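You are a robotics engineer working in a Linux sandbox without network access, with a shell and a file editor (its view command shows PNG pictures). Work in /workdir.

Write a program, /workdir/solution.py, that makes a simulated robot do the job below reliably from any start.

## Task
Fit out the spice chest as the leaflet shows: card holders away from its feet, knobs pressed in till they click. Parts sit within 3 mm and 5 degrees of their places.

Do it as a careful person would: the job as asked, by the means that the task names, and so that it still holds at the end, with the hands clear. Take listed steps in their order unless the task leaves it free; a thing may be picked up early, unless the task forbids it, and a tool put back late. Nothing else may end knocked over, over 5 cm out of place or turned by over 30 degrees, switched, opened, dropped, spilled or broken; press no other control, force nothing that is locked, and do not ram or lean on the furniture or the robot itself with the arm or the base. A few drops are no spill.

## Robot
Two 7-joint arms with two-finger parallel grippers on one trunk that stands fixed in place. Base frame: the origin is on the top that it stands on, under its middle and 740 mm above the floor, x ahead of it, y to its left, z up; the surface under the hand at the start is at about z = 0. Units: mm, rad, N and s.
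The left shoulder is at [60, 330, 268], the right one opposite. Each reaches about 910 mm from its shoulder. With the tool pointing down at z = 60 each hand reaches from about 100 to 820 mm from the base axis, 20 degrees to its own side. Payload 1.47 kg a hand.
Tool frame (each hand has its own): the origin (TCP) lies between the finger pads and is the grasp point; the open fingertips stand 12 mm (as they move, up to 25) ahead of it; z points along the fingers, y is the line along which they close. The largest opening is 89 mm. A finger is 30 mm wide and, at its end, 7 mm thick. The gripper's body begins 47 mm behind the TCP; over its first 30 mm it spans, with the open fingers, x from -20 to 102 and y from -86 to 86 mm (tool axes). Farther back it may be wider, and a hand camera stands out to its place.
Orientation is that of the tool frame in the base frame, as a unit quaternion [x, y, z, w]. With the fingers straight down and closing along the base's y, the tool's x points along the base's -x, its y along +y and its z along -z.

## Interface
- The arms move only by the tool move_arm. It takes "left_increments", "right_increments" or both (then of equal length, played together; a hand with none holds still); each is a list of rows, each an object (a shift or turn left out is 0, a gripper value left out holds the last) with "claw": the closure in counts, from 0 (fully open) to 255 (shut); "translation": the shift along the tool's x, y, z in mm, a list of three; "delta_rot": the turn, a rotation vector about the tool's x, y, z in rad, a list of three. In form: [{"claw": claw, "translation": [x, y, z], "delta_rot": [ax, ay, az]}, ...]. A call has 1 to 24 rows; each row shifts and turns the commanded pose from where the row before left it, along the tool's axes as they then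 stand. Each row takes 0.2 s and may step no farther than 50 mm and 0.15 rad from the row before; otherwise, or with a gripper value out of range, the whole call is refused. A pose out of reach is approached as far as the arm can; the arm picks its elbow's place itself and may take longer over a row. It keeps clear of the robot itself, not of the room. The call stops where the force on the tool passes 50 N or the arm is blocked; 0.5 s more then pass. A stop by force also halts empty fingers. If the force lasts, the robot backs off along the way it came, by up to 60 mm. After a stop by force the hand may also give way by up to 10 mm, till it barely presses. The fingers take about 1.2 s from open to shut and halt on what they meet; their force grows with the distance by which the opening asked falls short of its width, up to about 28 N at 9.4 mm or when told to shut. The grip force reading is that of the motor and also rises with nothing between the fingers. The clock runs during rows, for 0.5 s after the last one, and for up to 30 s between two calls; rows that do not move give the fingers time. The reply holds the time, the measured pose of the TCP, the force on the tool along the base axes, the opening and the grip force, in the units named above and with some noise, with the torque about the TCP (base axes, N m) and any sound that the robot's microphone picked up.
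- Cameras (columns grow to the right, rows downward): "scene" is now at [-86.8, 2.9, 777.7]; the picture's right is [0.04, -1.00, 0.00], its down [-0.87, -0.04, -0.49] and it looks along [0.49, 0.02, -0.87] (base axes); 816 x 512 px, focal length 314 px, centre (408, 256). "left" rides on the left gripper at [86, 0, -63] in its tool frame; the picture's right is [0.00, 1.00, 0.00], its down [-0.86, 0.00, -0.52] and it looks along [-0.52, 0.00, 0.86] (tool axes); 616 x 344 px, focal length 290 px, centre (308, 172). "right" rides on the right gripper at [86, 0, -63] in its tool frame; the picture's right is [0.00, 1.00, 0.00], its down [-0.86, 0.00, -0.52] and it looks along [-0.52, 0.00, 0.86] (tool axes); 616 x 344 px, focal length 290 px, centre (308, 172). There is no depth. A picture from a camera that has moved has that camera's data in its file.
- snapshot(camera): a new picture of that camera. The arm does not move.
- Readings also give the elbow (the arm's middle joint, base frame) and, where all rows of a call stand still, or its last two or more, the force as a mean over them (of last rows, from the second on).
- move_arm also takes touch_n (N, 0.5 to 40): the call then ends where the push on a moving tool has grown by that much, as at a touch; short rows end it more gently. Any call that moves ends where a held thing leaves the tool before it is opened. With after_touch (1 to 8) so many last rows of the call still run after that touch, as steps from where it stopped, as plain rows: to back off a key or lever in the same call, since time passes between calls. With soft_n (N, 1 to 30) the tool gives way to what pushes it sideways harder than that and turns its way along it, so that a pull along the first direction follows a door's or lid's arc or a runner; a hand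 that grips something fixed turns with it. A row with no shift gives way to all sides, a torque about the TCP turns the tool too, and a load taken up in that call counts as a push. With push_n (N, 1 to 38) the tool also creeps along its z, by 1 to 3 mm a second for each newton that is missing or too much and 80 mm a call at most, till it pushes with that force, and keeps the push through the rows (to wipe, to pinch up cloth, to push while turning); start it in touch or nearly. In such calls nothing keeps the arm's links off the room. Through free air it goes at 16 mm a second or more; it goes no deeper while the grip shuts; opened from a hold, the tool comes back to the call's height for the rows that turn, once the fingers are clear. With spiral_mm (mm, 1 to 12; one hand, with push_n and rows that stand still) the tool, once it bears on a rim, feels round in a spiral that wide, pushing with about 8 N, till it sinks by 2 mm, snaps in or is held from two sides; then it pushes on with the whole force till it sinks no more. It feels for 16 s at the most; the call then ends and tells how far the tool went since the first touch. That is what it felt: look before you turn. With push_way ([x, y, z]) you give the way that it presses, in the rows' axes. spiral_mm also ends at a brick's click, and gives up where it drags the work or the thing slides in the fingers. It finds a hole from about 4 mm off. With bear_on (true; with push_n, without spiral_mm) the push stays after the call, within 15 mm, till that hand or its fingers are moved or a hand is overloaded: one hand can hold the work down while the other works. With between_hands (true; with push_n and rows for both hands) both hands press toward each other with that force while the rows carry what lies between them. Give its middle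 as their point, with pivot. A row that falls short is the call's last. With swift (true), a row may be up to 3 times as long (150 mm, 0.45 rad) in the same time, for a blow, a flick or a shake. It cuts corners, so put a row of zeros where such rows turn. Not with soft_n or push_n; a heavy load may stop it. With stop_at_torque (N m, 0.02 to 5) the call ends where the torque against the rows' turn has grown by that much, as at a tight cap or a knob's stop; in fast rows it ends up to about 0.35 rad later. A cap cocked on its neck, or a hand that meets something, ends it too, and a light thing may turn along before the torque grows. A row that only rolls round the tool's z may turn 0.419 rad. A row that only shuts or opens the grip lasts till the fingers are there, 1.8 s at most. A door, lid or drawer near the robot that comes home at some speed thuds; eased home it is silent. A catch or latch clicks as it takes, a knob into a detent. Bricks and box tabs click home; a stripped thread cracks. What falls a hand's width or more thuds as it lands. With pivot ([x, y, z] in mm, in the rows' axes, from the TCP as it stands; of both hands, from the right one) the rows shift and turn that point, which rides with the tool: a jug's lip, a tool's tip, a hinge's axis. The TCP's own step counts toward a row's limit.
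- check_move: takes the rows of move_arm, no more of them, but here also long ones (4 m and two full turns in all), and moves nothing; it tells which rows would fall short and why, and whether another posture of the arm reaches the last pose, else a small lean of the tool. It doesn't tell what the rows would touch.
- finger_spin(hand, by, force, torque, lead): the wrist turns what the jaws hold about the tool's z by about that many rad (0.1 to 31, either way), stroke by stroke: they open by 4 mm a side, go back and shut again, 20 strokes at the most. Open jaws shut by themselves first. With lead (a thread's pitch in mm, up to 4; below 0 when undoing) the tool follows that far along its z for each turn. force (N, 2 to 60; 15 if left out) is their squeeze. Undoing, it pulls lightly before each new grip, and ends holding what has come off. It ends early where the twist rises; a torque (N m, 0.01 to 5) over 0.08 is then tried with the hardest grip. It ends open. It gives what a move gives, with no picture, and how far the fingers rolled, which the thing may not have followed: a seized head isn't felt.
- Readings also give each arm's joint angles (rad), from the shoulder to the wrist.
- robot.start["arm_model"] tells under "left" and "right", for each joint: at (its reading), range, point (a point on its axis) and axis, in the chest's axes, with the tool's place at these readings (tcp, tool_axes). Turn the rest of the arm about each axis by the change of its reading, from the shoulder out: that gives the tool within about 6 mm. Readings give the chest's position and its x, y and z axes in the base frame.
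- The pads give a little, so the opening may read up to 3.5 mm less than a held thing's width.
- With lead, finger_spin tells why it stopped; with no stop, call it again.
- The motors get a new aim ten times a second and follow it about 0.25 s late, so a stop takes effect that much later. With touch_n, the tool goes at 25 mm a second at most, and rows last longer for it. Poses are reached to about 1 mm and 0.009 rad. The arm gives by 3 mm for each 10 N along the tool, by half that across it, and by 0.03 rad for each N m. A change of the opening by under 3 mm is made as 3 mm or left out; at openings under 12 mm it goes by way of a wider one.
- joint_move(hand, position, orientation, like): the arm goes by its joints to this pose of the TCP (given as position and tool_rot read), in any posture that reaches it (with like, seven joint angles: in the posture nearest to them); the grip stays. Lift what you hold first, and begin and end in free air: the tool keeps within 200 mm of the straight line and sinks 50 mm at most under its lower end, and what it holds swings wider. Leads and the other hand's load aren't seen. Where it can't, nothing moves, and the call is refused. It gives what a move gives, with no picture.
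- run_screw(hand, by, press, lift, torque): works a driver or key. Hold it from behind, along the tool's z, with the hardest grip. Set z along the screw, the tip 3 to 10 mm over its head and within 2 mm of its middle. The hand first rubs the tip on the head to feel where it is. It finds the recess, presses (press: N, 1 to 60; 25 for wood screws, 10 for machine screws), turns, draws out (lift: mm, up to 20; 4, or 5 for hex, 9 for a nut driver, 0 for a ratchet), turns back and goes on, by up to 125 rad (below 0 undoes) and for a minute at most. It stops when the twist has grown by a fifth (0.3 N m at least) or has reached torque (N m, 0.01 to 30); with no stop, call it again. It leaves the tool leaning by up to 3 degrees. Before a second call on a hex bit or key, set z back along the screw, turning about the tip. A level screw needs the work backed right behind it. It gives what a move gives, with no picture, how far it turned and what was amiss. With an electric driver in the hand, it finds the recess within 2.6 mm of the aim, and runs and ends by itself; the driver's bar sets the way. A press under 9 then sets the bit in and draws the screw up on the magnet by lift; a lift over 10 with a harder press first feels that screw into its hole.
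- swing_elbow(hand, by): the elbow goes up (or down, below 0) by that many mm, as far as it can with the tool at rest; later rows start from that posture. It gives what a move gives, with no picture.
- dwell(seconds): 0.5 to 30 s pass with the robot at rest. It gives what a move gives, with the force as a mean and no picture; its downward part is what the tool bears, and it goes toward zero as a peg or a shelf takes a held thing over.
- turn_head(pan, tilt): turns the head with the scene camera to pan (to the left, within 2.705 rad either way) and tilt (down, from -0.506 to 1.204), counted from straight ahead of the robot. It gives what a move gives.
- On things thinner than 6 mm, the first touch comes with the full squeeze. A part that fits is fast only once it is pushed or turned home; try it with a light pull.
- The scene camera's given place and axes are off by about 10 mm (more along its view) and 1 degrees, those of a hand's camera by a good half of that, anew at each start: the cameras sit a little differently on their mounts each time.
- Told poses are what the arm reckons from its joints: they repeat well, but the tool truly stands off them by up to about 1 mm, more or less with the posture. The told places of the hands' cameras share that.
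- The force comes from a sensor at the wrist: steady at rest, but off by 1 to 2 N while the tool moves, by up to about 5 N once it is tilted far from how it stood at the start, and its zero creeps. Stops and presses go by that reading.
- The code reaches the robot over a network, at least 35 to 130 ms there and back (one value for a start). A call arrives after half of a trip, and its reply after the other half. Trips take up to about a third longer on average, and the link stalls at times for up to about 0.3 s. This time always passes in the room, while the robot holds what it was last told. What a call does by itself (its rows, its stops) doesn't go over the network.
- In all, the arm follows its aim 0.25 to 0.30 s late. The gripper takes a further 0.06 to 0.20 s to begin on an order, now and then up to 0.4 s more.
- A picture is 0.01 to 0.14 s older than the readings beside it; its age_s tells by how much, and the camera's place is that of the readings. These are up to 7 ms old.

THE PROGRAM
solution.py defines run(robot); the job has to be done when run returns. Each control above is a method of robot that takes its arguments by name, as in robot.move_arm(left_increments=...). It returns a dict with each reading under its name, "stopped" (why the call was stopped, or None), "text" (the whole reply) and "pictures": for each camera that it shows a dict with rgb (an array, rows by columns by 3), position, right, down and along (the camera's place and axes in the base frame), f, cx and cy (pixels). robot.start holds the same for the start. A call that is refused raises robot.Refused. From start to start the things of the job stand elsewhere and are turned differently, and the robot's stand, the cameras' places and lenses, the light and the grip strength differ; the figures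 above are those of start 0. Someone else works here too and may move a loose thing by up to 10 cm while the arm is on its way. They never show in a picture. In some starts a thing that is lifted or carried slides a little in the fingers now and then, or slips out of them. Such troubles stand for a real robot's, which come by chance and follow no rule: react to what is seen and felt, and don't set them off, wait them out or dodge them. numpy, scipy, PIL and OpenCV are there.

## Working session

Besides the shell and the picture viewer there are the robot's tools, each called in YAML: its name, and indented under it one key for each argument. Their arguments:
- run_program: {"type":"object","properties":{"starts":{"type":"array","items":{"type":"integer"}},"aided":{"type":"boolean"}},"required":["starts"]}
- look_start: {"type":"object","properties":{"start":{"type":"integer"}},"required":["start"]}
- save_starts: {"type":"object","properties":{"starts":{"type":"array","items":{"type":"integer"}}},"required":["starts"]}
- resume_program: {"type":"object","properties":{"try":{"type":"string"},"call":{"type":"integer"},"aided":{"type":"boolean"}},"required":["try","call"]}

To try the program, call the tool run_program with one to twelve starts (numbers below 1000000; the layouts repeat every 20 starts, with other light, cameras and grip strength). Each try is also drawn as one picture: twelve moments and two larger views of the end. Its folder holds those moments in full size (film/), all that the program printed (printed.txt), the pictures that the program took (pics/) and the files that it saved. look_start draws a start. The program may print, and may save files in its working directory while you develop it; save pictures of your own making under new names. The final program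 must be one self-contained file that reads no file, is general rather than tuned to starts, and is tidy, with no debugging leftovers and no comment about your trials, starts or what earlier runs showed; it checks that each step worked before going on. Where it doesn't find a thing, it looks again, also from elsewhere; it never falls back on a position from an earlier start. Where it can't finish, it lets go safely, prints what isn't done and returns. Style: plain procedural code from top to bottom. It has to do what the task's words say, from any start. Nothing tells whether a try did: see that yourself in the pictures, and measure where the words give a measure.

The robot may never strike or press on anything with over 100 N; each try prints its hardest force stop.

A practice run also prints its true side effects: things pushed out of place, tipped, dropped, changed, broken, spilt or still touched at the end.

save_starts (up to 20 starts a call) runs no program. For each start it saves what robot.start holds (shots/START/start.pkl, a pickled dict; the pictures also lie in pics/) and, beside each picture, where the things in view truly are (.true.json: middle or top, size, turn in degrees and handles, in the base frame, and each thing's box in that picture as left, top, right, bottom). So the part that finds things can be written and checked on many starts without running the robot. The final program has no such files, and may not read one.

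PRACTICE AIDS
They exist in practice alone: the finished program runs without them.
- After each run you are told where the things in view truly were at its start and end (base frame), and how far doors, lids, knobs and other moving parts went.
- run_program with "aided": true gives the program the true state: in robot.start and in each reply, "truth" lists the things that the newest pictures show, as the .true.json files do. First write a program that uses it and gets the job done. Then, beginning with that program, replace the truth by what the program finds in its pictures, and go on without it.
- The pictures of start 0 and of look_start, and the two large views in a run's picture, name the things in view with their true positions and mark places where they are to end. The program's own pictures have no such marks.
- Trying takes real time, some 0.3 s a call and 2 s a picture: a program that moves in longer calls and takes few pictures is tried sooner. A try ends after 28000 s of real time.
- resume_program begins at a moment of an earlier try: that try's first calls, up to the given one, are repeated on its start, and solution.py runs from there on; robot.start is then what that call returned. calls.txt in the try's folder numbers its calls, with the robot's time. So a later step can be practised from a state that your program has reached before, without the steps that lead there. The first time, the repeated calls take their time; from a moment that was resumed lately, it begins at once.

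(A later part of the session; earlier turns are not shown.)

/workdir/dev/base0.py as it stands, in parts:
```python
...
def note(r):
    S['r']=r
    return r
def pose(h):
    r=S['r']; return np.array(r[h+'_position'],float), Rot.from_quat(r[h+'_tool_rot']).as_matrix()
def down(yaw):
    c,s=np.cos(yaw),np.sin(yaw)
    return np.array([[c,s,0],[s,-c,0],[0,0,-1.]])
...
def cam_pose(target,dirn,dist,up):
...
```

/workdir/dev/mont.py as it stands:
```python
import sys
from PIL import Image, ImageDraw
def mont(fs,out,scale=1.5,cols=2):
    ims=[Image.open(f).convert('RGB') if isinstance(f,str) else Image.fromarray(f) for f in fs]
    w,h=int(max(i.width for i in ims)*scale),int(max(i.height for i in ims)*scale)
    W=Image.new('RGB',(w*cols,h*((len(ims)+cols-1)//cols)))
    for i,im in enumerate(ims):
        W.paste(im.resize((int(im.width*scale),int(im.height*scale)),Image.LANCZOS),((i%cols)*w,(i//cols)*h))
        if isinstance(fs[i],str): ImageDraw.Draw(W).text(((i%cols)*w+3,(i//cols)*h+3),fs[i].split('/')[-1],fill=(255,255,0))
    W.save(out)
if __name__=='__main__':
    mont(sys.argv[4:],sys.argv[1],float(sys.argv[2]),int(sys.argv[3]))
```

View /workdir/pics/a.png

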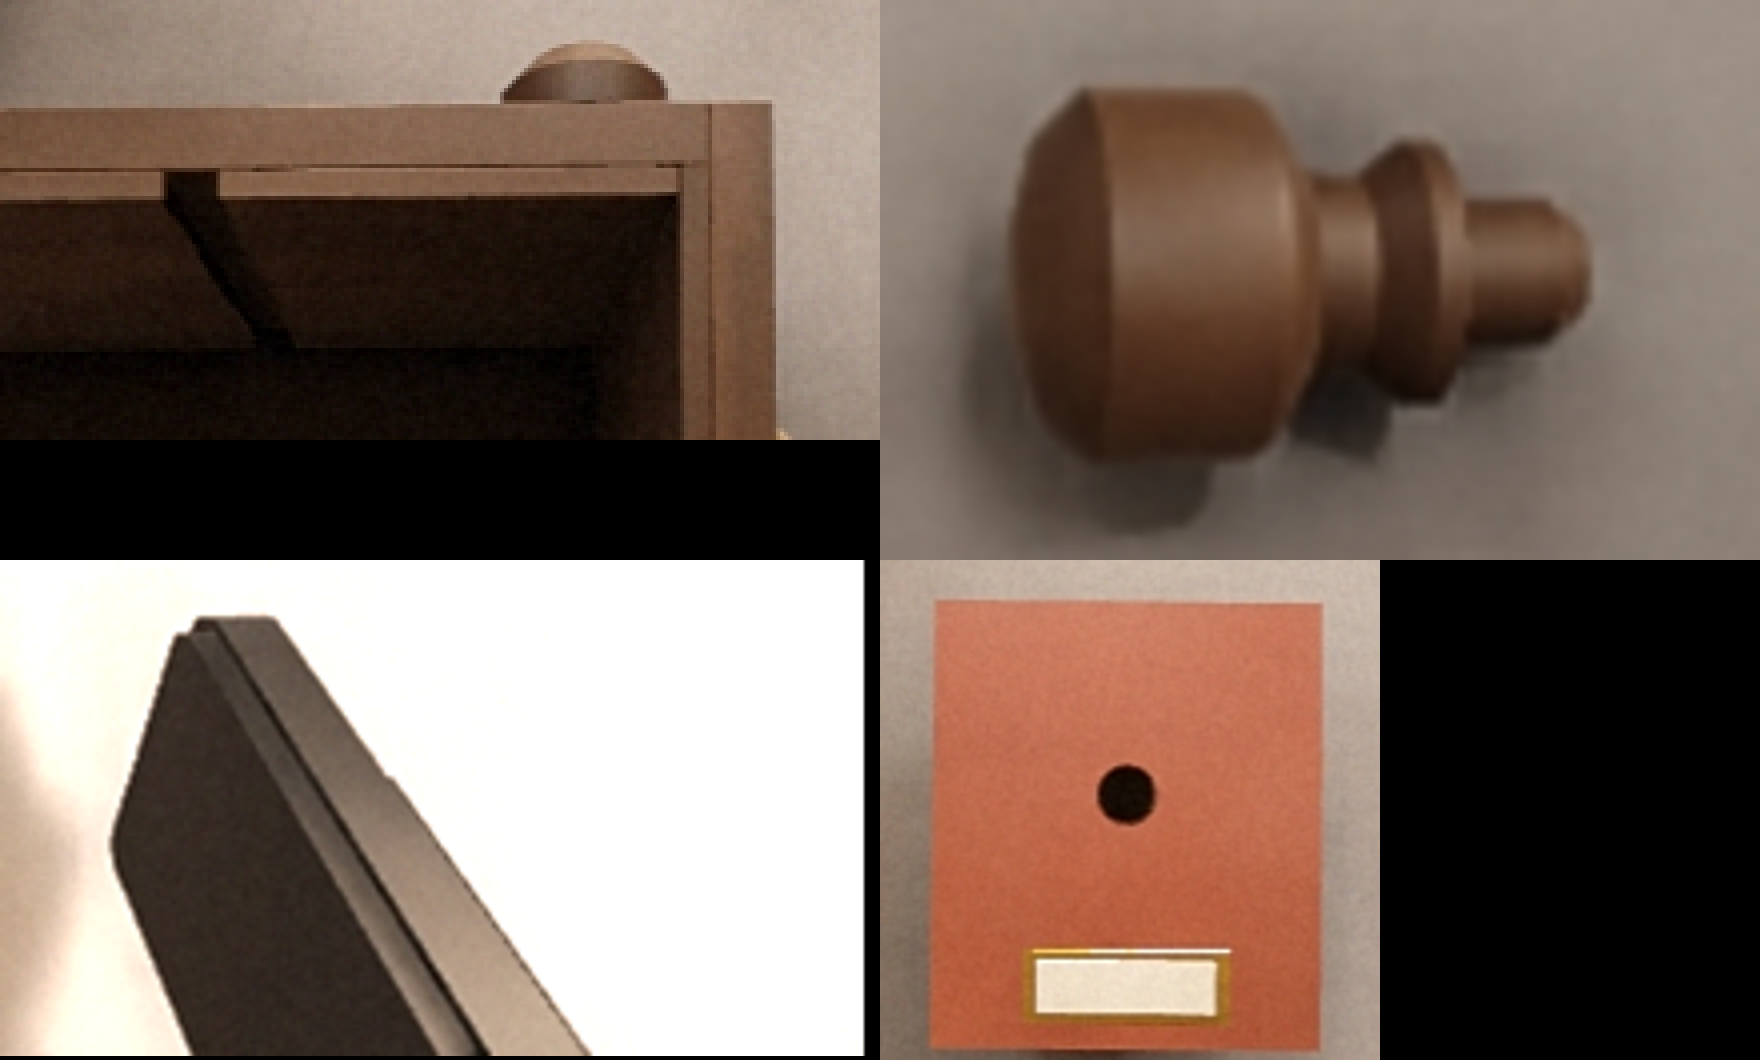

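```bash
cd /workdir; cat > dev/vis0.py <<'EOF'
import numpy as np, cv2, json, glob
from PIL import Image
from scipy.spatial.transform import Rotation as Rot
from scipy.optimize import least_squares
from scipy.ndimage import map_coordinates
def load(f):
    j=json.load(open(f[:-4]+'.json'))
    R=np.array([j['right'],j['down'],j['along']]).T
    U,_,V=np.linalg.svd(R)
    rgb=np.array(Image.open(f).convert('RGB'))
    return dict(p=np.array(j['position'],float),R=U@V,f=j['f'],cx=j['cx'],cy=j['cy'],rgb=rgb,name=f,k=0.,
        img=cv2.GaussianBlur(rgb.astype(np.float32),(0,0),0.6))
def corr(c,x):
    d=dict(c); d['p']=c['p']+c['R']@x[:3]; d['R']=c['R']@Rot.from_rotvec(np.array(x[3:6])/100).as_matrix()
    if len(x)>6: d['f']=c['f']+x[6]; d['k']=x[7]/100
    if len(x)>8: d['cx']=c['cx']+x[8]; d['cy']=c['cy']+x[9]
    return d
def proj(c,P):
    q=(np.asarray(P,float)-c['p'])@c['R']; u=q[...,:2]/q[...,2:]
    u=u*(1+c['k']*(u**2).sum(-1,keepdims=True))
    return u*c['f']+[c['cx']-.5,c['cy']-.5]
def ray(c,uv):
    uv=np.asarray(uv,float)
    return np.concatenate([(uv-[c['cx']-.5,c['cy']-.5])/c['f'],np.ones(uv.shape[:-1]+(1,))],-1)@c['R'].T
def onplane(c,uv,z):
    d=ray(c,uv); return c['p']+d*((z-c['p'][2])/d[...,2])[...,None]
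def frame(x,y,yaw,z=0):
    T=np.eye(4);T[:3,:3]=Rot.from_euler('z',yaw).as_matrix();T[:3,3]=x,y,z;return T
def inframe(c,T):
    d=dict(c); d['p']=T[:3,:3].T@(c['p']-T[:3,3]); d['R']=T[:3,:3].T@c['R']; return d
def rect(c,o,ex,ey,w,h,s):
    X,Y=np.meshgrid(np.arange(int(w*s))/s,np.arange(int(h*s))/s)
    uv=proj(c,np.array(o)+X[...,None]*np.array(ex)+Y[...,None]*np.array(ey)).astype(np.float32)
    return cv2.remap(c['rgb'],uv[...,0],uv[...,1],cv2.INTER_CUBIC)
def search(c,uv,n,w):
    t=np.arange(-w-1,w+1.01,0.5)
    q=uv[:,None]+t[None,:,None]*n[:,None]
    q=q.astype(np.float32)
    v=cv2.remap(c['img'],q[...,0],q[...,1],cv2.INTER_CUBIC,borderMode=cv2.BORDER_REPLICATE)
    g=np.linalg.norm(v[:,2:]-v[:,:-2],axis=2); tt=t[1:-1]
    i=np.argmax(g[:,1:-1],1)+1; a=np.arange(len(i))
    l,m,r=g[a,i-1],g[a,i],g[a,i+1]
    ok=(m>=l)&(m>=r)&(m>8)
    off=tt[i]+0.25*(l-r)/np.minimum(l-2*m+r,-1e-6)
    return off,ok,m
def fit(views,model,x0,free,widths,prior=None,ns=20,show=False):
    """model(x,i) -> (camera, segments)"""
    x=np.array(x0,float); free=np.array(free)
    t=(np.arange(ns)+.5)/ns
    def pts(x,i):
        c,S=model(x,i); S=np.array(S,float)
        P=S[:,None,0]*(1-t)[None,:,None]+S[:,None,1]*t[None,:,None]
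        return c,P.reshape(-1,3),np.repeat(S[:,1]-S[:,0],ns,0)
    for w in widths:
        obs=[]
        for i in range(len(views)):
            c,P,D=pts(x,i); uv=proj(c,P); d=proj(c,P+D*1e-3)-uv; d/=np.linalg.norm(d,axis=1)[:,None]
            n=np.c_[-d[:,1],d[:,0]]; off,ok,m=search(c,uv,n,w)
            H,W=c['rgb'].shape[:2]
            ok&=(uv[:,0]>3)&(uv[:,0]<W-4)&(uv[:,1]>3)&(uv[:,1]<H-4)
            if 'mask' in c: ok&=~c['mask'][np.clip(uv[:,1],0,H-1).astype(int),np.clip(uv[:,0],0,W-1).astype(int)]
            obs.append((ok,uv+off[:,None]*n,n))
        def res(z,split=False):
            y=x.copy(); y[free]=z; out=[]
            for i,(ok,q,n) in enumerate(obs):
                c,P,D=pts(y,i); out.append(((proj(c,P)-q)*n).sum(1)[ok])
            if split: return out
            if prior is not None: out.append(prior(y))
            return np.concatenate(out)
        s=least_squares(res,x[free],loss='cauchy',f_scale=max(0.3,w/6),max_nfev=15); x[free]=s.x
    return x,res(s.x,True),obs
def draw(c,S,s=2,col=(0,255,0)):
    im=cv2.resize(c['rgb'],None,fx=s,fy=s,interpolation=cv2.INTER_CUBIC)
    for a,b in S:
        q=((proj(c,np.array([a,b]))+.5)*s-.5)*16
        cv2.line(im,tuple(q[0].astype(int)),tuple(q[1].astype(int)),col,1,cv2.LINE_AA,4)
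    return im
EOF
cat > dev/m1.py <<'EOF'
import sys; sys.path.insert(0,'/workdir/dev')
from vis0 import *
from mont import mont
np.set_printoptions(precision=2,suppress=True,linewidth=200)
T=frame(451,185,np.radians(-135))
V={n:inframe(load(f'/workdir/runs/005_start0/pics/{n}_left.png'),T) for n in ['005','007','009','011','014','016','018','022','024']}
# hand picked points (1.5x montage coordinates)
pts={'obl':{'005':(219,117),'007':(1124-924,123),'011':(1265-924,591-516)},
 'obr':{'005':(709,113),'007':(1653-924,118),'009':(589,585-516),'014':(153,33)},
 'ibl':{'005':(247,143),'007':(1162-924,151),'011':(1300-924,626-516)},
 'ibr':{'005':(683,140),'007':(1615-924,147),'009':(555,618-516),'014':(123,62)},
 'itl':{'007':(1219-924,371),'011':(1303-924,997-516)},
 'itr':{'007':(1560-924,367),'009':(558,990-516),'014':(125,348)},
 'd1':{'022':(1309-924,707-516),'024':(364,1284-1032)},'d2':{'022':(1483-924,709-516),'024':(572,1287-1032)},
 'd3':{'022':(1481-924,909-516),'024':(543,1427-1032)},'d4':{'022':(1307-924,908-516),'024':(387,1425-1032)},
 's1':{'014':(419,130),'016':(1215-924,157),'018':(292,891-516)},'s2':{'014':(717,127),'016':(1568-924,153),'018':(642,889-516)},
 'r1':{'014':(363,141),'016':(1172-924,60),'018':(230,704-516),'005':(753,198),'009':(686,703-516)},'r2':{'016':(1606-924,56),'018':(700,702-516)},
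}
names=list(pts)
def res(x):
    o=[]
    for i,n in enumerate(names):
        for v,uv in pts[n].items(): o+=list(proj(corr(V[v],x[:6]),x[6+3*i:9+3*i])-(np.array(uv)/1.5-.5))
    return np.array(o)
x0=[0]*6
for n in names:
    v,uv=list(pts[n].items())[0]; x0+=list(onplane(V[v],np.array(uv)/1.5,80))
s=least_squares(lambda x:np.r_[res(x),x[:3]/10,x[3:6]/2],x0); print(s.x[:6],np.std(res(s.x)))
for i,n in enumerate(names): print(n,s.x[6+3*i:9+3*i])
EOF
python3 dev/m1.py
```

```text
[-1.59 -4.75  1.61  1.01 -0.62  0.66] 0.5865037080248593
obl [ 99.41 -63.63  80.12]
obr [-96.04 -64.2   78.34]
ibl [ 88.68 -53.04  79.44]
ibr [-84.87 -53.25  79.12]
itl [87.82 59.26 82.25]
itr [-85.3   61.33  78.67]
d1 [  63.22 -213.75   74.54]
d2 [  10.24 -212.54   74.4 ]
d3 [  11.76 -152.76   74.98]
d4 [  64.2  -153.39   74.66]
s1 [-203.93  -23.52   80.6 ]
s2 [-322.63  -23.57   80.18]
r1 [-163.13  -40.58    3.38]
r2 [-363.4   -39.92    2.38]
```

```bash
cd /workdir; cat >> dev/base0.py <<'EOF'
import json
def rotm(a,t):
    K=np.array([[0,-a[2],a[1]],[a[2],0,-a[0]],[-a[1],a[0],0]]); return np.eye(3)+np.sin(t)*K+(1-np.cos(t))*K@K
def fk(h,q):
    m=S['arm'][h]; R=np.eye(3); t=np.array([0,0,268.]); P=[];A=[]
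    for i in range(7):
        a=np.array(m['axis'][i]);a=a/np.linalg.norm(a);p=np.array(m['point'][i])
        P.append(R@p+t);A.append(R@a); r=rotm(a,q[i]-m['at'][i]); t=t+R@(p-r@p); R=R@r
    return R@m['tcp']+t,R@np.array(m['tool_axes']).T,np.array(P),np.array(A)
def ik(h,p,R,q0):
    q=np.array(q0,float); rg=np.array(S['arm'][h]['range'])
    for it in range(200):
        tp,tR,P,A=fk(h,q); e=np.r_[(p-tp)/300,Rot.from_matrix(R@tR.T).as_rotvec()]
        if np.linalg.norm(e)<1e-5: return q
        J=np.vstack([np.cross(A,tp-P).T/300,A.T]); d=J.T@np.linalg.solve(J@J.T+1e-4*np.eye(6),e)
        q=q+d*min(1,.3/np.abs(d).max()); q[6]=(q[6]+np.pi)%(2*np.pi)-np.pi; q=np.clip(q,rg[:,0]+.02,rg[:,1]-.02)
def jgo(robot,h,p,R):
    p=np.array(p,float)
    a=np.arctan2(p[1]-(330 if h=='left' else -330),p[0]-60)*(-1 if h=='left' else 1)
    q=None
    for j7 in (0,2,-2):
        q=ik(h,p,R,[a,-.2,0,1.9,0,1.4,j7])
        if q is not None: break
    if q is None: print('no ik',p); return
    t0=S['r']['clock']
    try: r=note(robot.joint_move(hand=h,position=p.tolist(),orientation=Rot.from_matrix(R).as_quat().tolist(),like=q.tolist()))
    except robot.Refused as e: print('refused',e); return
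    p1,R1=pose(h)
    print(h,'jgo',np.round(p),'err',np.round(p1-p,1),np.round(Rot.from_matrix(R1@R.T).as_rotvec(),3),r['stopped'],np.round(q,2),np.round(r[h+'_joint angles']-q,2),round(r['clock']-t0,1))
    return r
LOG=[]
def snap(robot,c):
    r=robot.snapshot(camera=c)
    LOG.append({k:v for k,v in S['r'].items() if k not in('pictures','text','truth','arm_model')}); LOG[-1]['cam']=c
    json.dump(LOG,open('snaps.json','w'))
    return r
EOF
cat dev/base0.py > solution.py; cat >> solution.py <<'EOF'
def run(robot):
    note(robot.start); S['arm']=robot.start['arm_model']
    r=jgo(robot,'right',[300,-250,300],down(np.pi)); print(r['text'])
    r=jgo(robot,'left',[400,200,300],down(np.pi))
    r=robot.snapshot(camera='left'); print(r.keys(), r['pictures']['left'].keys())
    def mv(rows,tag,**k):
        p0,R0=pose('left'); t0=S['r']['clock']
        r=note(robot.move_arm(left_increments=rows,**k)); p1,R1=pose('left')
        print(tag,'d',np.round(R0.T@(p1-p0),2),np.round(Rot.from_matrix(R0.T@R1).as_rotvec(),4),'w',r['left_grip_width'],r['left_gripper_force'],r['left_contact_force'],round(r['clock']-t0,2))
        return r
    for i in range(3): r=mv([{}],'zero')
    print(r['text'])
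    for t in ([.5,0,0],[.5,0,0],[.5,0,0],[-.5,0,0],[0,.3,0],[0,.3,0],[0,-1,0],[0,0,1],[0,0,-1],[5,0,0],[-5,0,0],[40,0,0]):
        mv([{'translation':t}],str(t))
    mv([{}],'zero');mv([{}],'zero')
    for t in ([0,0,.005],[0,0,.005],[0,0,-.005],[.005,0,0],[0,.005,0],[0,0,.1],[0,0,-.1]):
        mv([{'delta_rot':t}],str(t))
    mv([{'translation':[-40,0,0]}]+[{}]*4,'40+still')
    mv([{}],'zero')
    r=note(robot.dwell(seconds=1)); print(r['text'])
    print(robot.check_move(left_increments=[{'translation':[0,0,-100]},{'delta_rot':[0,0,2.5]},{'translation':[-900,0,0]}]))
    jgo(robot,'left',[400,330,330],down(np.pi))
    for c in (0,40,80,120,160,200,220,240,255,0):
        mv([{'claw':c}],'claw %d'%c); snap(robot,'left')
EOF
```

```text
(no output)
```

run_program:
  starts: [0]

```text
start 0: the program ran to its end; ended at 54 s after 52 calls; force stops 0; side effects: none; picture: runs/006_start0/film.png
truly, at the start (base frame, mm): long divider middle [714.0, 297.0, 43.0], turned -135.0 degrees; short divider middle [622.0, 389.0, 43.0], turned -135.0 degrees; short divider middle [668.0, 343.0, 43.0], turned -135.0 degrees; deep drawer middle [295.0, 290.0, 37.0], turned -136.0 degrees; deep drawer middle [195.0, 184.0, 37.0], turned -120.0 degrees; deep drawer middle [129.0, 52.0, 37.0], turned -106.0 degrees; shallow drawer middle [310.0, -199.0, 37.0], turned -149.0 degrees; shallow drawer middle [294.0, 68.0, 37.0], turned 0.0 degrees; shallow drawer middle [433.0, -13.0, 37.0], turned 65.0 degrees; turned knob middle [541.0, 90.0, 8.0], turned 148.0 degrees; turned knob middle [356.0, -253.0, 8.0], turned -22.0 degrees; turned knob middle [180.0, -125.0, 8.0], turned 42.0 degrees; turned knob middle [465.0, 59.0, 8.0], turned 165.0 degrees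; turned knob middle [423.0, -172.0, 8.0], turned -123.0 degrees; turned knob middle [380.0, 33.0, 8.0], turned 55.0 degrees; spice chest middle [451.0, 185.0, 42.0], turned -135.0 degrees
truly, at the end (base frame, mm): long divider middle [714.0, 297.0, 43.0], turned -135.0 degrees; short divider middle [622.0, 389.0, 43.0], turned -135.0 degrees; short divider middle [668.0, 343.0, 43.0], turned -135.0 degrees; deep drawer middle [295.0, 290.0, 37.0], turned -136.0 degrees; deep drawer middle [195.0, 184.0, 37.0], turned -120.0 degrees; deep drawer middle [129.0, 52.0, 37.0], turned -106.0 degrees; shallow drawer middle [310.0, -199.0, 37.0], turned -149.0 degrees; shallow drawer middle [294.0, 68.0, 37.0], turned 0.0 degrees; shallow drawer middle [433.0, -13.0, 37.0], turned 65.0 degrees; turned knob middle [541.0, 90.0, 8.0], turned 148.0 degrees; turned knob middle [356.0, -253.0, 8.0], turned -22.0 degrees; turned knob middle [180.0, -125.0, 8.0], turned 42.0 degrees; turned knob middle [465.0, 59.0, 8.0], turned 165.0 degrees; turned knob middle [423.0, -172.0, 8.0], turned -123.0 degrees; turned knob middle [380.0, 33.0, 8.0], turned 55.0 degrees; grain filler tin middle [276.0, -460.0, 45.0], turned -111.0 degrees
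88.7 0.0 [0.5, 0.4, 0.0] 0.8
[0, 0.005, 0] d [-0.1  0.   0. ] [ 0.01  0.01 -0.  ] w 88.7 0.1 [0.4, 0.1, 0.1] 0.9
[0, 0, 0.1] d [-0.2  -0.51 -0.8 ] [-0.0023  0.0005  0.096 ] w 88.7 0.0 [0.1, 0.2, 0.2] 0.8
[0, 0, -0.1] d [0.32 0.27 0.9 ] [ 0.0003 -0.0004 -0.096 ] w 88.7 0.0 [0.3, 0.1, -0.1] 0.8
40+still d [-39.7    0.22   0.16] [0. 0. 0.] w 88.7 0.1 [0.0, -0.3, 0.0] 1.7
zero d [ 0.  -0.  -0.1] [0. 0. 0.] w 88.7 0.1 [0.1, -0.2, -0.2] 0.8
clock: 32.6
left_position: [398.8, 199.5, 299.4]
left_tool_rot: [0.004, 1.0, -0.004, -0.003]
left_contact_force: [0.1, -0.3, -0.1]
left_mean force: [0.09, -0.26, -0.09]
left_torque: [0.05, 0.01, -0.01]
left_grip_width: 88.7
left_gripper_force: 0.2
left_joint angles: [0.7, -0.41, -0.281, 2.218, -0.105, 1.321, -2.684]
left_elbow: [14.9, 387.1, 556.9]
right_position: [300.0, -249.6, 299.6]
right_tool_rot: [0.001, 1.0, -0.001, 0.001]
right_contact_force: [0.3, 0.2, -0.2]
right_mean force: [0.39, 0.23, -0.23]
right_torque: [-0.03, 0.05, 0.01]
right_grip_width: 88.7
right_gripper_force: 0.1
right_joint angles: [0.798, -0.85, -0.314, 2.478, -0.237, 1.489, -2.534]
right_elbow: [-59.0, -475.1, 499.1]
chest position: [-0.0, 0.1, 268.0]
chest axes: [[1.0, 0.0, 0.0], [0.0, 1.0, 0.0], [0.0, 0.0, 1.0]]
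head pan, tilt: [0.04, 1.059]
{'stopped': None, 'text': "left hand would fall short: row 2, 3 (row 2: the arm would meet the robot's body; short by 0.0 mm and 0.925 rad; no clear posture reaches the last pose from here)", 'left hand would fall short': "row 2, 3 (row 2: the arm would meet the robot's body; short by 0.0 mm and 0.925 rad; no clear posture reaches the last pose from here)", 'pictures': {}}
left jgo [400. 330. 330.] err [ 0.3 -0.4 -0.2] [-0.002 -0.002  0.004] None [-0.43 -0.5   0.33  2.19  0.16  1.43  2.98] [-0.04 -0.01  0.03  0.    0.02  0.   -0.01] 7.3
claw 0 d [-0.1 -0.   0.1] [0.    0.    0.002] w 88.7 0.1 [0.1, 0.0, -0.3] 0.8
claw 40 d [ 0.1  0.  -0. ] [0. 0. 0.] w 74.8 0.1 [0.2, 0.1, -0.2] 1.4
claw 80 d [0.  0.  0.1] [0. 0. 0.] w 60.9 0.0 [0.1, 0.0, -0.2] 1.8
claw 120 d [0. 0. 0.] [0. 0. 0.] w 46.8 0.0 [0.2, 0.0, -0.2] 1.3
claw 160 d [0.  0.  0.1] [0. 0. 0.] w 32.8 0.0 [0.0, 0.1, -0.2] 1.3
claw 200 d [0. 0. 0.] [0. 0. 0.] w 18.9 0.1 [0.1, 0.0, -0.2] 1.4
claw 220 d [0. 0. 0.] [0. 0. 0.] w 12.1 0.1 [0.1, 0.0, -0.1] 1.3
claw 240 d [ 0.1  0.1 -0.2] [0. 0. 0.] w 6.0 0.1 [0.1, -0.1, -0.1] 1.2
claw 255 d [-0.   0.1 -0. ] [0. 0. 0.] w 0.0 22.9 [0.1, -0.2, -0.1] 1.3
claw 0 d [0.1 0.  0.2] [0. 0. 0.] w 88.7 0.1 [0.2, -0.1, -0.1] 2.6
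```

```bash
cd /workdir; head -c 3500 runs/006_start0/printed.txt
```

```text
right jgo [ 300. -250.  300.] err [-0.3  0.1 -0.1] [ 0.002 -0.004 -0.002] None [ 0.8  -0.85 -0.32  2.48 -0.24  1.49 -2.54] [ 0.   -0.01  0.    0.   -0.   -0.    0.  ] 1.5
clock: 1.5
left_position: [473.9, 403.1, 371.4]
left_tool_rot: [0.002, 1.0, 0.0, 0.0]
left_contact_force: [0.1, 0.1, 0.1]
left_torque: [-0.02, 0.01, -0.01]
left_grip_width: 88.7
left_gripper_force: 0.1
left_joint angles: [-1.187, -0.307, 0.841, 1.824, 0.229, 1.527, 2.761]
left_elbow: [75.0, 264.1, 558.2]
right_position: [299.7, -249.9, 299.9]
right_tool_rot: [0.001, 1.0, 0.001, 0.002]
right_contact_force: [0.2, 0.2, -0.1]
right_torque: [-0.03, 0.03, 0.01]
right_grip_width: 88.7
right_gripper_force: 0.1
right_joint angles: [0.798, -0.855, -0.316, 2.48, -0.237, 1.489, -2.534]
right_elbow: [-59.9, -476.0, 498.2]
chest position: [-0.0, 0.1, 268.0]
chest axes: [[1.0, -0.0001, 0.0], [0.0001, 1.0, 0.0], [0.0, 0.0, 1.0]]
head pan, tilt: [0.04, 1.059]
left jgo [400. 200. 300.] err [-0.2 -0.3 -0.4] [-0.    -0.002  0.   ] None [ 0.7  -0.41 -0.28  2.22 -0.11  1.32 -2.67] [-0.03  0.    0.03  0.    0.01 -0.   -0.01] 6.9
dict_keys(['stopped', 'text', 'taken', 'pictures']) dict_keys(['position', 'right', 'down', 'along', 'f', 'cx', 'cy', 'age_s', 'rgb'])
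zero d [-0.1  0.1 -0.4] [-0.    -0.002 -0.002] w 88.7 0.1 [0.3, 0.0, -0.1] 0.9
zero d [0.1 0.  0.1] [0. 0. 0.] w 88.7 0.0 [0.2, 0.1, 0.0] 0.9
zero d [0. 0. 0.] [0. 0. 0.] w 88.7 0.0 [0.3, 0.0, -0.2] 0.8
clock: 11.0
left_position: [399.8, 199.8, 299.9]
left_tool_rot: [-0.001, 1.0, 0.0, 0.002]
left_contact_force: [0.3, 0.0, -0.2]
left_mean force: [0.23, -0.02, -0.15]
left_torque: [0.0, 0.04, 0.0]
left_grip_width: 88.7
left_gripper_force: 0.0
left_joint angles: [0.667, -0.408, -0.25, 2.22, -0.103, 1.316, -2.679]
left_elbow: [13.3, 383.1, 556.9]
right_position: [300.0, -249.8, 299.6]
right_tool_rot: [0.001, 1.0, -0.001, 0.001]
right_contact_force: [0.1, 0.2, -0.3]
right_mean force: [0.28, 0.15, -0.26]
right_torque: [-0.02, 0.02, 0.01]
right_grip_width: 88.7
right_gripper_force: 0.0
right_joint angles: [0.798, -0.85, -0.316, 2.478, -0.237, 1.489, -2.534]
right_elbow: [-59.0, -475.1, 499.1]
left joints allow a turn about the tool's z of: [1.571, -6.283]
chest position: [-0.0, 0.1, 268.0]
chest axes: [[1.0, 0.0, 0.0], [0.0, 1.0, 0.0], [0.0, 0.0, 1.0]]
head pan, tilt: [0.04, 1.059]
[0.5, 0, 0] d [-0.1 -0.  -0.1] [0. 0. 0.] w 88.7 0.1 [0.2, 0.0, -0.1] 0.8
[0.5, 0, 0] d [1.2 0.1 0.2] [0. 0. 0.] w 88.7 0.2 [0.1, 0.1, -0.2] 0.8
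[0.5, 0, 0] d [-0.1 -0.   0. ] [0. 0. 0.] w 88.7 0.0 [0.1, 0.2, -0.2] 0.9
[-0.5, 0, 0] d [-0.   0.1  0. ] [0. 0. 0.] w 88.7 0.1 [0.2, 0.2, -0.1] 0.8
[0, 0.3, 0] d [ 0.1  0.  -0. ] [0. 0. 0.] w 88.7 0.1 [0.2, 0.2, -0.1] 0.9
[0, 0.3, 0] d [-0.1  1.  -0.2] [0. 0. 0.] w 88.7 0.1 [0.1, 0.2, 0.0] 0.8
[0, -1, 0] d [-0.2 -1.   0.4] [0. 0. 0.] w 88.7 0.1 [0.1, 0.1, 0.2] 0.8
[0, 0, 1] d [ 0.  -0.3  0.8] [0. 0. 0.] w 88.7 0.2 [0.2, 0.0, 0.2] 0.9
[0, 0, -1] d [ 0.2  0.2 -0.9] [0. 0. 0.] w 88.7 0.0 [0.3, 0.1, 0.1] 0.8
[5, 0, 0] d [ 4.5  -0.19  0.08] [0. 0. 0.] w 88.7 0.0 [0.3, 0.1, -0.1] 0.9
[-5, 0, 0] d [-5.    0.09  0.02] [-0.     0.002 -0.   ] w 88.7 0.1 [0.0, -0.2, -0.2] 0.8
[40, 0, 0] d [40.2   0.08 -0.48] [ 0.    -0.006  0.002] w 88.7 0.1 [0.1, 0.4, 0.1] 0.8
zero d [0. 0. 0.] [-0.     0.004 -0.002] w 88.7 0.0 [0.5, 0.4, 0.0] 0.9
zero d [-0.1 -0.   0.1] [0. 0. 0.] w 88.7 0.1 [0.3, 0.3, 0.0] 0.8
[0, 0, 0.005] d [0. 0. 0.] [ 0.   -0.    0.01] w 88.7 0.1 [0.3, 0.3, 0.0] 0.8
[0, 0, 0.005] d [ 0.1 -0.  -0. ] [0. 0. 0.] w 88.7 0.1 [0.3,
```

```bash
cd /workdir; cat dev/base0.py > solution.py; cat >> solution.py <<'EOF'
def run(robot):
    note(robot.start); S['arm']=robot.start['arm_model']
    rng=np.random.default_rng(0)
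    ex=np.array([-0.7071,-0.7071,0]); ey=np.array([0.7071,-0.7071,0]); ez=np.array([0,0,1.])
    c=np.array([451,185,0.])
    def W(x,y,z): return c+ex*x+ey*y+ez*z
    jgo(robot,'right',[300,-250,300],down(np.pi))
    jgo(robot,'left',[400,260,300],down(np.radians(90)))
    def err(h,p,R):
        p1,R1=pose(h); return np.round(p1-p,1),np.round(Rot.from_matrix(R1@R.T).as_rotvec(),3)
    def tilt(yaw,a,b=0): return down(np.radians(yaw))@Rot.from_euler('yx',[a,b],degrees=True).as_matrix()
    def views(h,L):
        for (x,y,z,yaw,a,b) in L:
            p=W(x,y,z); R=tilt(yaw,a,b)
            if jgo(robot,h,p,R) is None: continue
            for k in range(2):
                note(robot.move_arm(**{h+'_increments':[{'translation':[0,0,-3]},{'translation':[0,0,3]},{},{}]}))
                print('    dither',*err(h,p,R))
            snap(robot,h)
    views('left',[(0,0,180,135,0,0),(0,0,170,135,25,0),(20,-20,170,225,0,0),(0,-20,190,180,15,0),(0,0,170,45,0,0),(0,-10,240,90,10,15),(0,-20,150,135,0,0),(0,-20,150,225,10,0),
       (-265,30,170,135,0,0),(-265,30,170,225,0,0),(-265,0,170,180,10,0)])
    jgo(robot,'left',[350,400,330],down(np.radians(135)))
    views('right',[(200,-20,200,225,0,0),(0,-20,180,225,0,0),(0,-20,170,225,20,0),(20,-20,170,135,0,0),(0,-20,190,180,15,0),(0,-20,240,270,10,15),(0,-20,150,225,0,0),(200,-20,200,225,0,0)])
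    # gripper shape
    jgo(robot,'right',[330,-150,330],down(np.radians(270)))
    jgo(robot,'left',[330,180,260],down(np.radians(180)))
    for yaw,cl in ((180,0),(90,0),(90,120),(90,230),(135,230),(180,230)):
        jgo(robot,'left',[330,150,260],down(np.radians(yaw)))
        note(robot.move_arm(left_increments=[{'claw':cl}]))
        p,R=cam_pose([330,150,330],[0,1,-0.1],270,[0,0,-1]); 
        jgo(robot,'right',p,R); snap(robot,'right')
EOF
```

```text
(no output)
```

run_program:
  starts: [0]

```text
start 0: the program ran to its end; ended at 171 s after 101 calls; force stops 0; side effects: none; picture: runs/007_start0/film.png
truly, at the start (base frame, mm): long divider middle [714.0, 297.0, 43.0], turned -135.0 degrees; short divider middle [622.0, 389.0, 43.0], turned -135.0 degrees; short divider middle [668.0, 343.0, 43.0], turned -135.0 degrees; deep drawer middle [295.0, 290.0, 37.0], turned -136.0 degrees; deep drawer middle [195.0, 184.0, 37.0], turned -120.0 degrees; deep drawer middle [129.0, 52.0, 37.0], turned -106.0 degrees; shallow drawer middle [310.0, -199.0, 37.0], turned -149.0 degrees; shallow drawer middle [294.0, 68.0, 37.0], turned 0.0 degrees; shallow drawer middle [433.0, -13.0, 37.0], turned 65.0 degrees; turned knob middle [541.0, 90.0, 8.0], turned 148.0 degrees; turned knob middle [356.0, -253.0, 8.0], turned -22.0 degrees; turned knob middle [180.0, -125.0, 8.0], turned 42.0 degrees; turned knob middle [465.0, 59.0, 8.0], turned 165.0 degrees; turned knob middle [423.0, -172.0, 8.0], turned -123.0 degrees; turned knob middle [380.0, 33.0, 8.0], turned 55.0 degrees; spice chest middle [451.0, 185.0, 42.0], turned -135.0 degrees
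truly, at the end (base frame, mm): long divider middle [714.0, 297.0, 43.0], turned -135.0 degrees; short divider middle [622.0, 389.0, 43.0], turned -135.0 degrees; short divider middle [668.0, 343.0, 43.0], turned -135.0 degrees; deep drawer middle [295.0, 290.0, 37.0], turned -136.0 degrees; deep drawer middle [195.0, 184.0, 37.0], turned -120.0 degrees; deep drawer middle [129.0, 52.0, 37.0], turned -106.0 degrees; shallow drawer middle [310.0, -199.0, 37.0], turned -149.0 degrees; shallow drawer middle [294.0, 68.0, 37.0], turned 0.0 degrees; shallow drawer middle [433.0, -13.0, 37.0], turned 65.0 degrees; turned knob middle [541.0, 90.0, 8.0], turned 148.0 degrees; turned knob middle [356.0, -253.0, 8.0], turned -22.0 degrees; turned knob middle [180.0, -125.0, 8.0], turned 42.0 degrees; turned knob middle [465.0, 59.0, 8.0], turned 165.0 degrees; turned knob middle [423.0, -172.0, 8.0], turned -123.0 degrees; turned knob middle [380.0, 33.0, 8.0], turned 55.0 degrees; spice chest middle [451.0, 185.0, 42.0], turned -135.0 degrees
 None [ 1.2  -0.02 -0.18  2.15 -0.    1.01 -2.9 ] [-0.11 -0.    0.1   0.    0.   -0.   -0.01] 2.0
    dither [ 0.5 -0.  -0.2] [ 0.003 -0.001  0.003]
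    dither [ 0.4 -0.   0.1] [ 0.003 -0.001  0.003]
right jgo [ 330. -150.  330.] err [-0.2  0.1  0. ] [ 0.003 -0.003  0.003] None [ 0.29 -0.54  0.23  2.23  0.12  1.44  2.04] [-0.03 -0.01  0.02  0.    0.01 -0.   -0.01] 6.5
left jgo [330. 180. 260.] err [-0.2 -0.4 -0.3] [ 0.002 -0.    -0.002] None [ 0.88 -0.61 -0.31  2.47 -0.18  1.27 -2.46] [ 0.01 -0.   -0.01 -0.   -0.01  0.    0.01] 5.8
left jgo [330. 150. 260.] err [ 0.7 -0.1  0.1] [ 0.004 -0.     0.   ] None [ 0.94 -0.55 -0.29  2.43 -0.16  1.24 -2.4 ] [-0.01  0.    0.01 -0.    0.    0.   -0.  ] 0.8
right jgo [330. -17. 388.] err [-0.3 -0.  -0.5] [-0.007 -0.    -0.003] None [ 0.56 -0.62 -0.03  2.44  0.94  0.99  1.7 ] [-0.03 -0.    0.02 -0.    0.01  0.01 -0.  ] 1.7
left jgo [330. 150. 260.] err [ 0.2 -0.1  0.3] [-0.    -0.003  0.001] None [ 0.3  -0.54  0.24  2.43  0.13  1.24  2.03] [-0. -0.  0.  0.  0. -0.  0.] 5.9
right jgo [330. -17. 388.] err [-0.4  0.2 -0.1] [ 0.002  0.001 -0.001] None [ 0.56 -0.62 -0.03  2.44  0.94  0.99  1.7 ] [-0.02 -0.    0.02  0.    0.01  0.01 -0.01] 0.9
left jgo [330. 150. 260.] err [0.2 0.  0.3] [-0.    -0.003  0.   ] None [ 0.3  -0.54  0.24  2.43  0.13  1.24  2.03] [-0. -0.  0.  0.  0. -0.  0.] 0.9
right jgo [330. -17. 388.] err [-0.4  0.2 -0.2] [ 0.002  0.001 -0.001] None [ 0.56 -0.62 -0.03  2.44  0.94  0.99  1.7 ] [-0.02 -0.    0.02  0.    0.01  0.01 -0.01] 0.8
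left jgo [330. 150. 260.] err [0.2 0.  0.2] [-0.    -0.003  0.   ] None [ 0.3  -0.54  0.24  2.43  0.13  1.24  2.03] [-0. -0.  0.  0.  0. -0.  0.] 1.1
right jgo [330. -17. 388.] err [-0.4  0.2 -0.1] [ 0.002  0.001 -0.001] None [ 0.56 -0.62 -0.03  2.44  0.94  0.99  1.7 ] [-0.02 -0.    0.02  0.    0.01  0.01 -0.01] 0.9
left jgo [330. 150. 260.] err [ 0.3 -0.4 -0.1] [ 0.001 -0.003  0.006] None [ 0.18 -0.56  0.34  2.43  0.19  1.25  2.77] [-0.04 -0.01  0.03  0.    0.02  0.   -0.01] 1.7
right jgo [330. -17. 388.] err [-0.4  0.2 -0.1] [ 0.002  0.001 -0.001] None [ 0.56 -0.62 -0.03  2.44  0.94  0.99  1.7 ] [-0.02 -0.    0.02  0.    0.01  0.01 -0.01] 0.9
left jgo [330. 150. 260.] err [ 0.2  0.  -0.2] [ 0.     0.    -0.004] None [ 0.94 -0.55 -0.29  2.43 -0.16  1.24 -2.4 ] [ 0.02 -0.   -0.01 -0.   -0.01  0.    0.  ] 6.7
right jgo [330. -17. 388.] err [-0.4  0.2 -0.1] [ 0.002  0.001 -0.001] None [ 0.56 -0.62 -0.03  2.44  0.94  0.99  1.7 ] [-0.02 -0.    0.02  0.    0.01  0.01 -0.01] 0.8
```

```bash
cd /workdir; cut -c1-150 runs/007_start0/printed.txt | head -45; ls runs/007_start0/pics/*.png | xargs -n1 basename | tr '\n' ' '
```

```text
right jgo [ 300. -250.  300.] err [-0.3  0.1 -0.1] [ 0.002 -0.004 -0.002] None [ 0.8  -0.85 -0.32  2.48 -0.24  1.49 -2.54] [ 0.   -0.01  0.    0.   -0
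left jgo [400. 260. 300.] err [-0.1  0.3  0.1] [0.001 0.001 0.   ] None [-0.02 -0.46  0.18  2.26  0.08  1.33  1.69] [-0.01  0.    0.01 -0.    0.    0.
left jgo [451. 185. 180.] err [-0.1 -0.4 -0.3] [0.003 0.003 0.004] None [ 0.13 -0.12  0.22  2.31  0.03  0.94  2.69] [-0.05  0.    0.05 -0.    0.    0.
    dither [0.  0.1 0.3] [0.001 0.002 0.001]
    dither [ 0.2  0.2 -0.6] [0.001 0.002 0.001]
left jgo [451. 185. 170.] err [ 0.7  0.2 -0.4] [-0.002 -0.002  0.004] None [ 0.24  0.22  0.21  1.92 -0.18  1.42  2.88] [ 0.01 -0.   -0.01  0.    0.   
    dither [ 0.3 -0.3 -0.4] [-0.002 -0.002  0.004]
    dither [ 0.5 -0.2 -0.1] [-0.002 -0.002  0.004]
left jgo [423. 185. 170.] err [-0.4  0.1 -0.1] [0.002 0.001 0.005] None [ 0.58 -0.19 -0.19  2.42 -0.05  0.91 -1.94] [-0.02  0.    0.02  0.    0.    0.
    dither [-0.  -0.4 -0.4] [0.002 0.001 0.005]
    dither [-0.4 -0.2  0.3] [0.002 0.001 0.005]
left jgo [437. 199. 190.] err [-0.4 -0.3  0.1] [ 0.    -0.001  0.002] None [ 0.53  0.   -0.24  2.12  0.08  1.27 -2.88] [ 0.03 -0.   -0.03  0.   -0.   
    dither [-0.2  0.7 -0.1] [ 0.    -0.001  0.002]
    dither [-0.1  0.2  0.2] [ 0.    -0.003  0.002]
left jgo [451. 185. 170.] err [-0.2  0.   0.1] [-0.004 -0.002  0.   ] None [ 0.26 -0.1   0.1   2.33  0.01  0.91  1.13] [ 0. -0. -0.  0.  0. -0. -0.] 5
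    dither [-0.2 -0.2 -0.1] [-0.003  0.001 -0.001]
    dither [-0.4 -0.2  0.3] [-0.003  0.001 -0.001]
left jgo [444. 192. 240.] err [ 0.1 -0.4  0.1] [-0.003 -0.003 -0.001] None [ 0.25  0.04  0.14  1.93 -0.07  1.48  1.95] [ 0.01 -0.   -0.01  0.    0.   
    dither [-0.2 -0.3  0.1] [-0.003 -0.003 -0.001]
    dither [-0.  -0.2  0. ] [-0.003 -0.003 -0.001]
left jgo [437. 199. 150.] err [0.  0.1 0.3] [ 0.002 -0.001 -0.   ] None [ 0.09 -0.13  0.25  2.42  0.04  0.85  2.66] [-0. -0.  0.  0. -0. -0. -0.] 1.8
    dither [-0.1  0.1  0.2] [ 0.002 -0.001 -0.003]
    dither [-0.1 -0.  -0.1] [ 0.002 -0.001 -0.003]
left jgo [437. 199. 150.] err [ 0.1 -0.5  0.3] [0.003 0.    0.002] None [ 0.53 -0.07 -0.26  2.34  0.16  0.96 -2.19] [-0.08  0.    0.08 -0.    0.    0.
    dither [-0.1 -0.3  0.1] [0.003 0.    0.002]
    dither [ 0.2 -0.2  0.1] [0.003 0.    0.002]
left jgo [660. 351. 170.] err [0.1 0.  0.2] [-0.001  0.003  0.001] None [ 0.01  0.49 -0.05  1.55  0.03  1.1   2.3 ] [ 0.04  0.   -0.05 -0.    0.03  0.
    dither [ 0.2 -0.1 -0.2] [-0.001  0.003  0.001]
    dither [ 0.2 -0.1 -0.1] [-0.001  0.003  0.001]
left jgo [660. 351. 170.] err [-0.3  0.  -0.1] [ 0.003 -0.003 -0.004] None [-0.08  0.49  0.06  1.55 -0.03  1.1  -2.37] [-0.04 -0.    0.05  0.01 -0.03 
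    dither [-0.3  0.   0. ] [ 0.003 -0.001 -0.001]
    dither [ 0.   0.  -0.2] [ 0.003 -0.001 -0.001]
left jgo [638. 372. 170.] err [0.2 0.2 0.2] [ 0.002 -0.    -0.002] None [ 0.03  0.57 -0.13  1.4   0.06  1.35  3.03] [ 0.02  0.   -0.03 -0.    0.02  0.
    dither [0.  0.1 0.3] [ 0.002 -0.    -0.002]
    dither [0.1 0.  0.4] [ 0.002 -0.    -0.002]
left jgo [350. 400. 330.] err [-0.6  0.  -0.5] [-0.002  0.001  0.004] None [-0.56 -0.64  0.23  2.29  0.13  1.47  1.97] [ 0. -0. -0.  0. -0.  0.  0.] 2
right jgo [295.  58. 200.] err [ 0.1  0.4 -0.4] [-0.004 -0.002 -0.001] None [ 1.2  -0.02 -0.18  2.15 -0.    1.01 -2.9 ] [-0.06  0.    0.06 -0.   -0.  
    dither [ 0.2 -0.1 -0.3] [-0.002 -0.001 -0.004]
    dither [ 0.3 -0.  -0.1] [-0.002 -0.001 -0.004]
right jgo [437. 199. 180.] err [ 0.  -0.1  0. ] [-0.004 -0.002  0.   ] None [ 0.86  0.68  0.14  1.22 -0.09  1.25 -2.93] [-0.02  0.01  0.04 -0.01 -0.03
    dither [ 0.3 -0.1  0.2] [-0.003 -0.003  0.   ]
    dither [ 0.3 -0.3  0.3] [-0.003 -0.003  0.   ]
no ik [436.858 199.142 170.   ]
right jgo [423. 185. 170.] err [-0.   0.5  0. ] [-0.002  0.001 -0.   ] None [ 0.93  0.6   0.04  1.38 -0.02  1.17 -1.39] [ 0.02  0.   -0.03 -0.    0.02
    dither [ 0.2 -0.2  0.1] [-0.002  0.001 -0.   ]
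000_left.png 000_right.png 000_scene.png 007_left.png 012_left.png 017_left.png 022_left.png 027_left.png 032_left.png 037_left.png 042_left.png 047_left.png 052_left.png 057_left.png 063_right.png 068_right.png 073_right.png 078_right.png 083_right.png 088_right.png 093_right.png 101_right.png 106_right.png 110_right.png 115_right.png 119_right.png 124_right.png 
```

```bash
cd /workdir; python3 - <<'EOF'
import sys; sys.path.insert(0,'dev')
from vis0 import *
from mont import mont
L=json.load(open('runs/007_start0/snaps.json'))[-6:]
fs=sorted(glob.glob('runs/007_start0/pics/*_right.png'))[-6:]
out=[]
for f,l in zip(fs,L):
    c=load(f); c=corr(c,[0,0,0,0,0,0])
    p=np.array(l['left_position'])
    # rectify on the plane through the left TCP, base x-z
    im=rect(c,p+[-150,0,190],[1,0,0],[0,0,-1],300,230,2).copy()
    im=(255*(im/255.)**0.6).astype(np.uint8)
    for x in range(-150,151,50): cv2.line(im,((x+150)*2,0),((x+150)*2,460),(0,255,0),1)
    for z in range(-25,190,25): cv2.line(im,(0,(190-z)*2),(600,(190-z)*2),(0,255,0) if z else (255,0,0),1)
    out.append(im)
mont(out,'pics/a.png',1,3)
EOF
```

```text
(no output)
```

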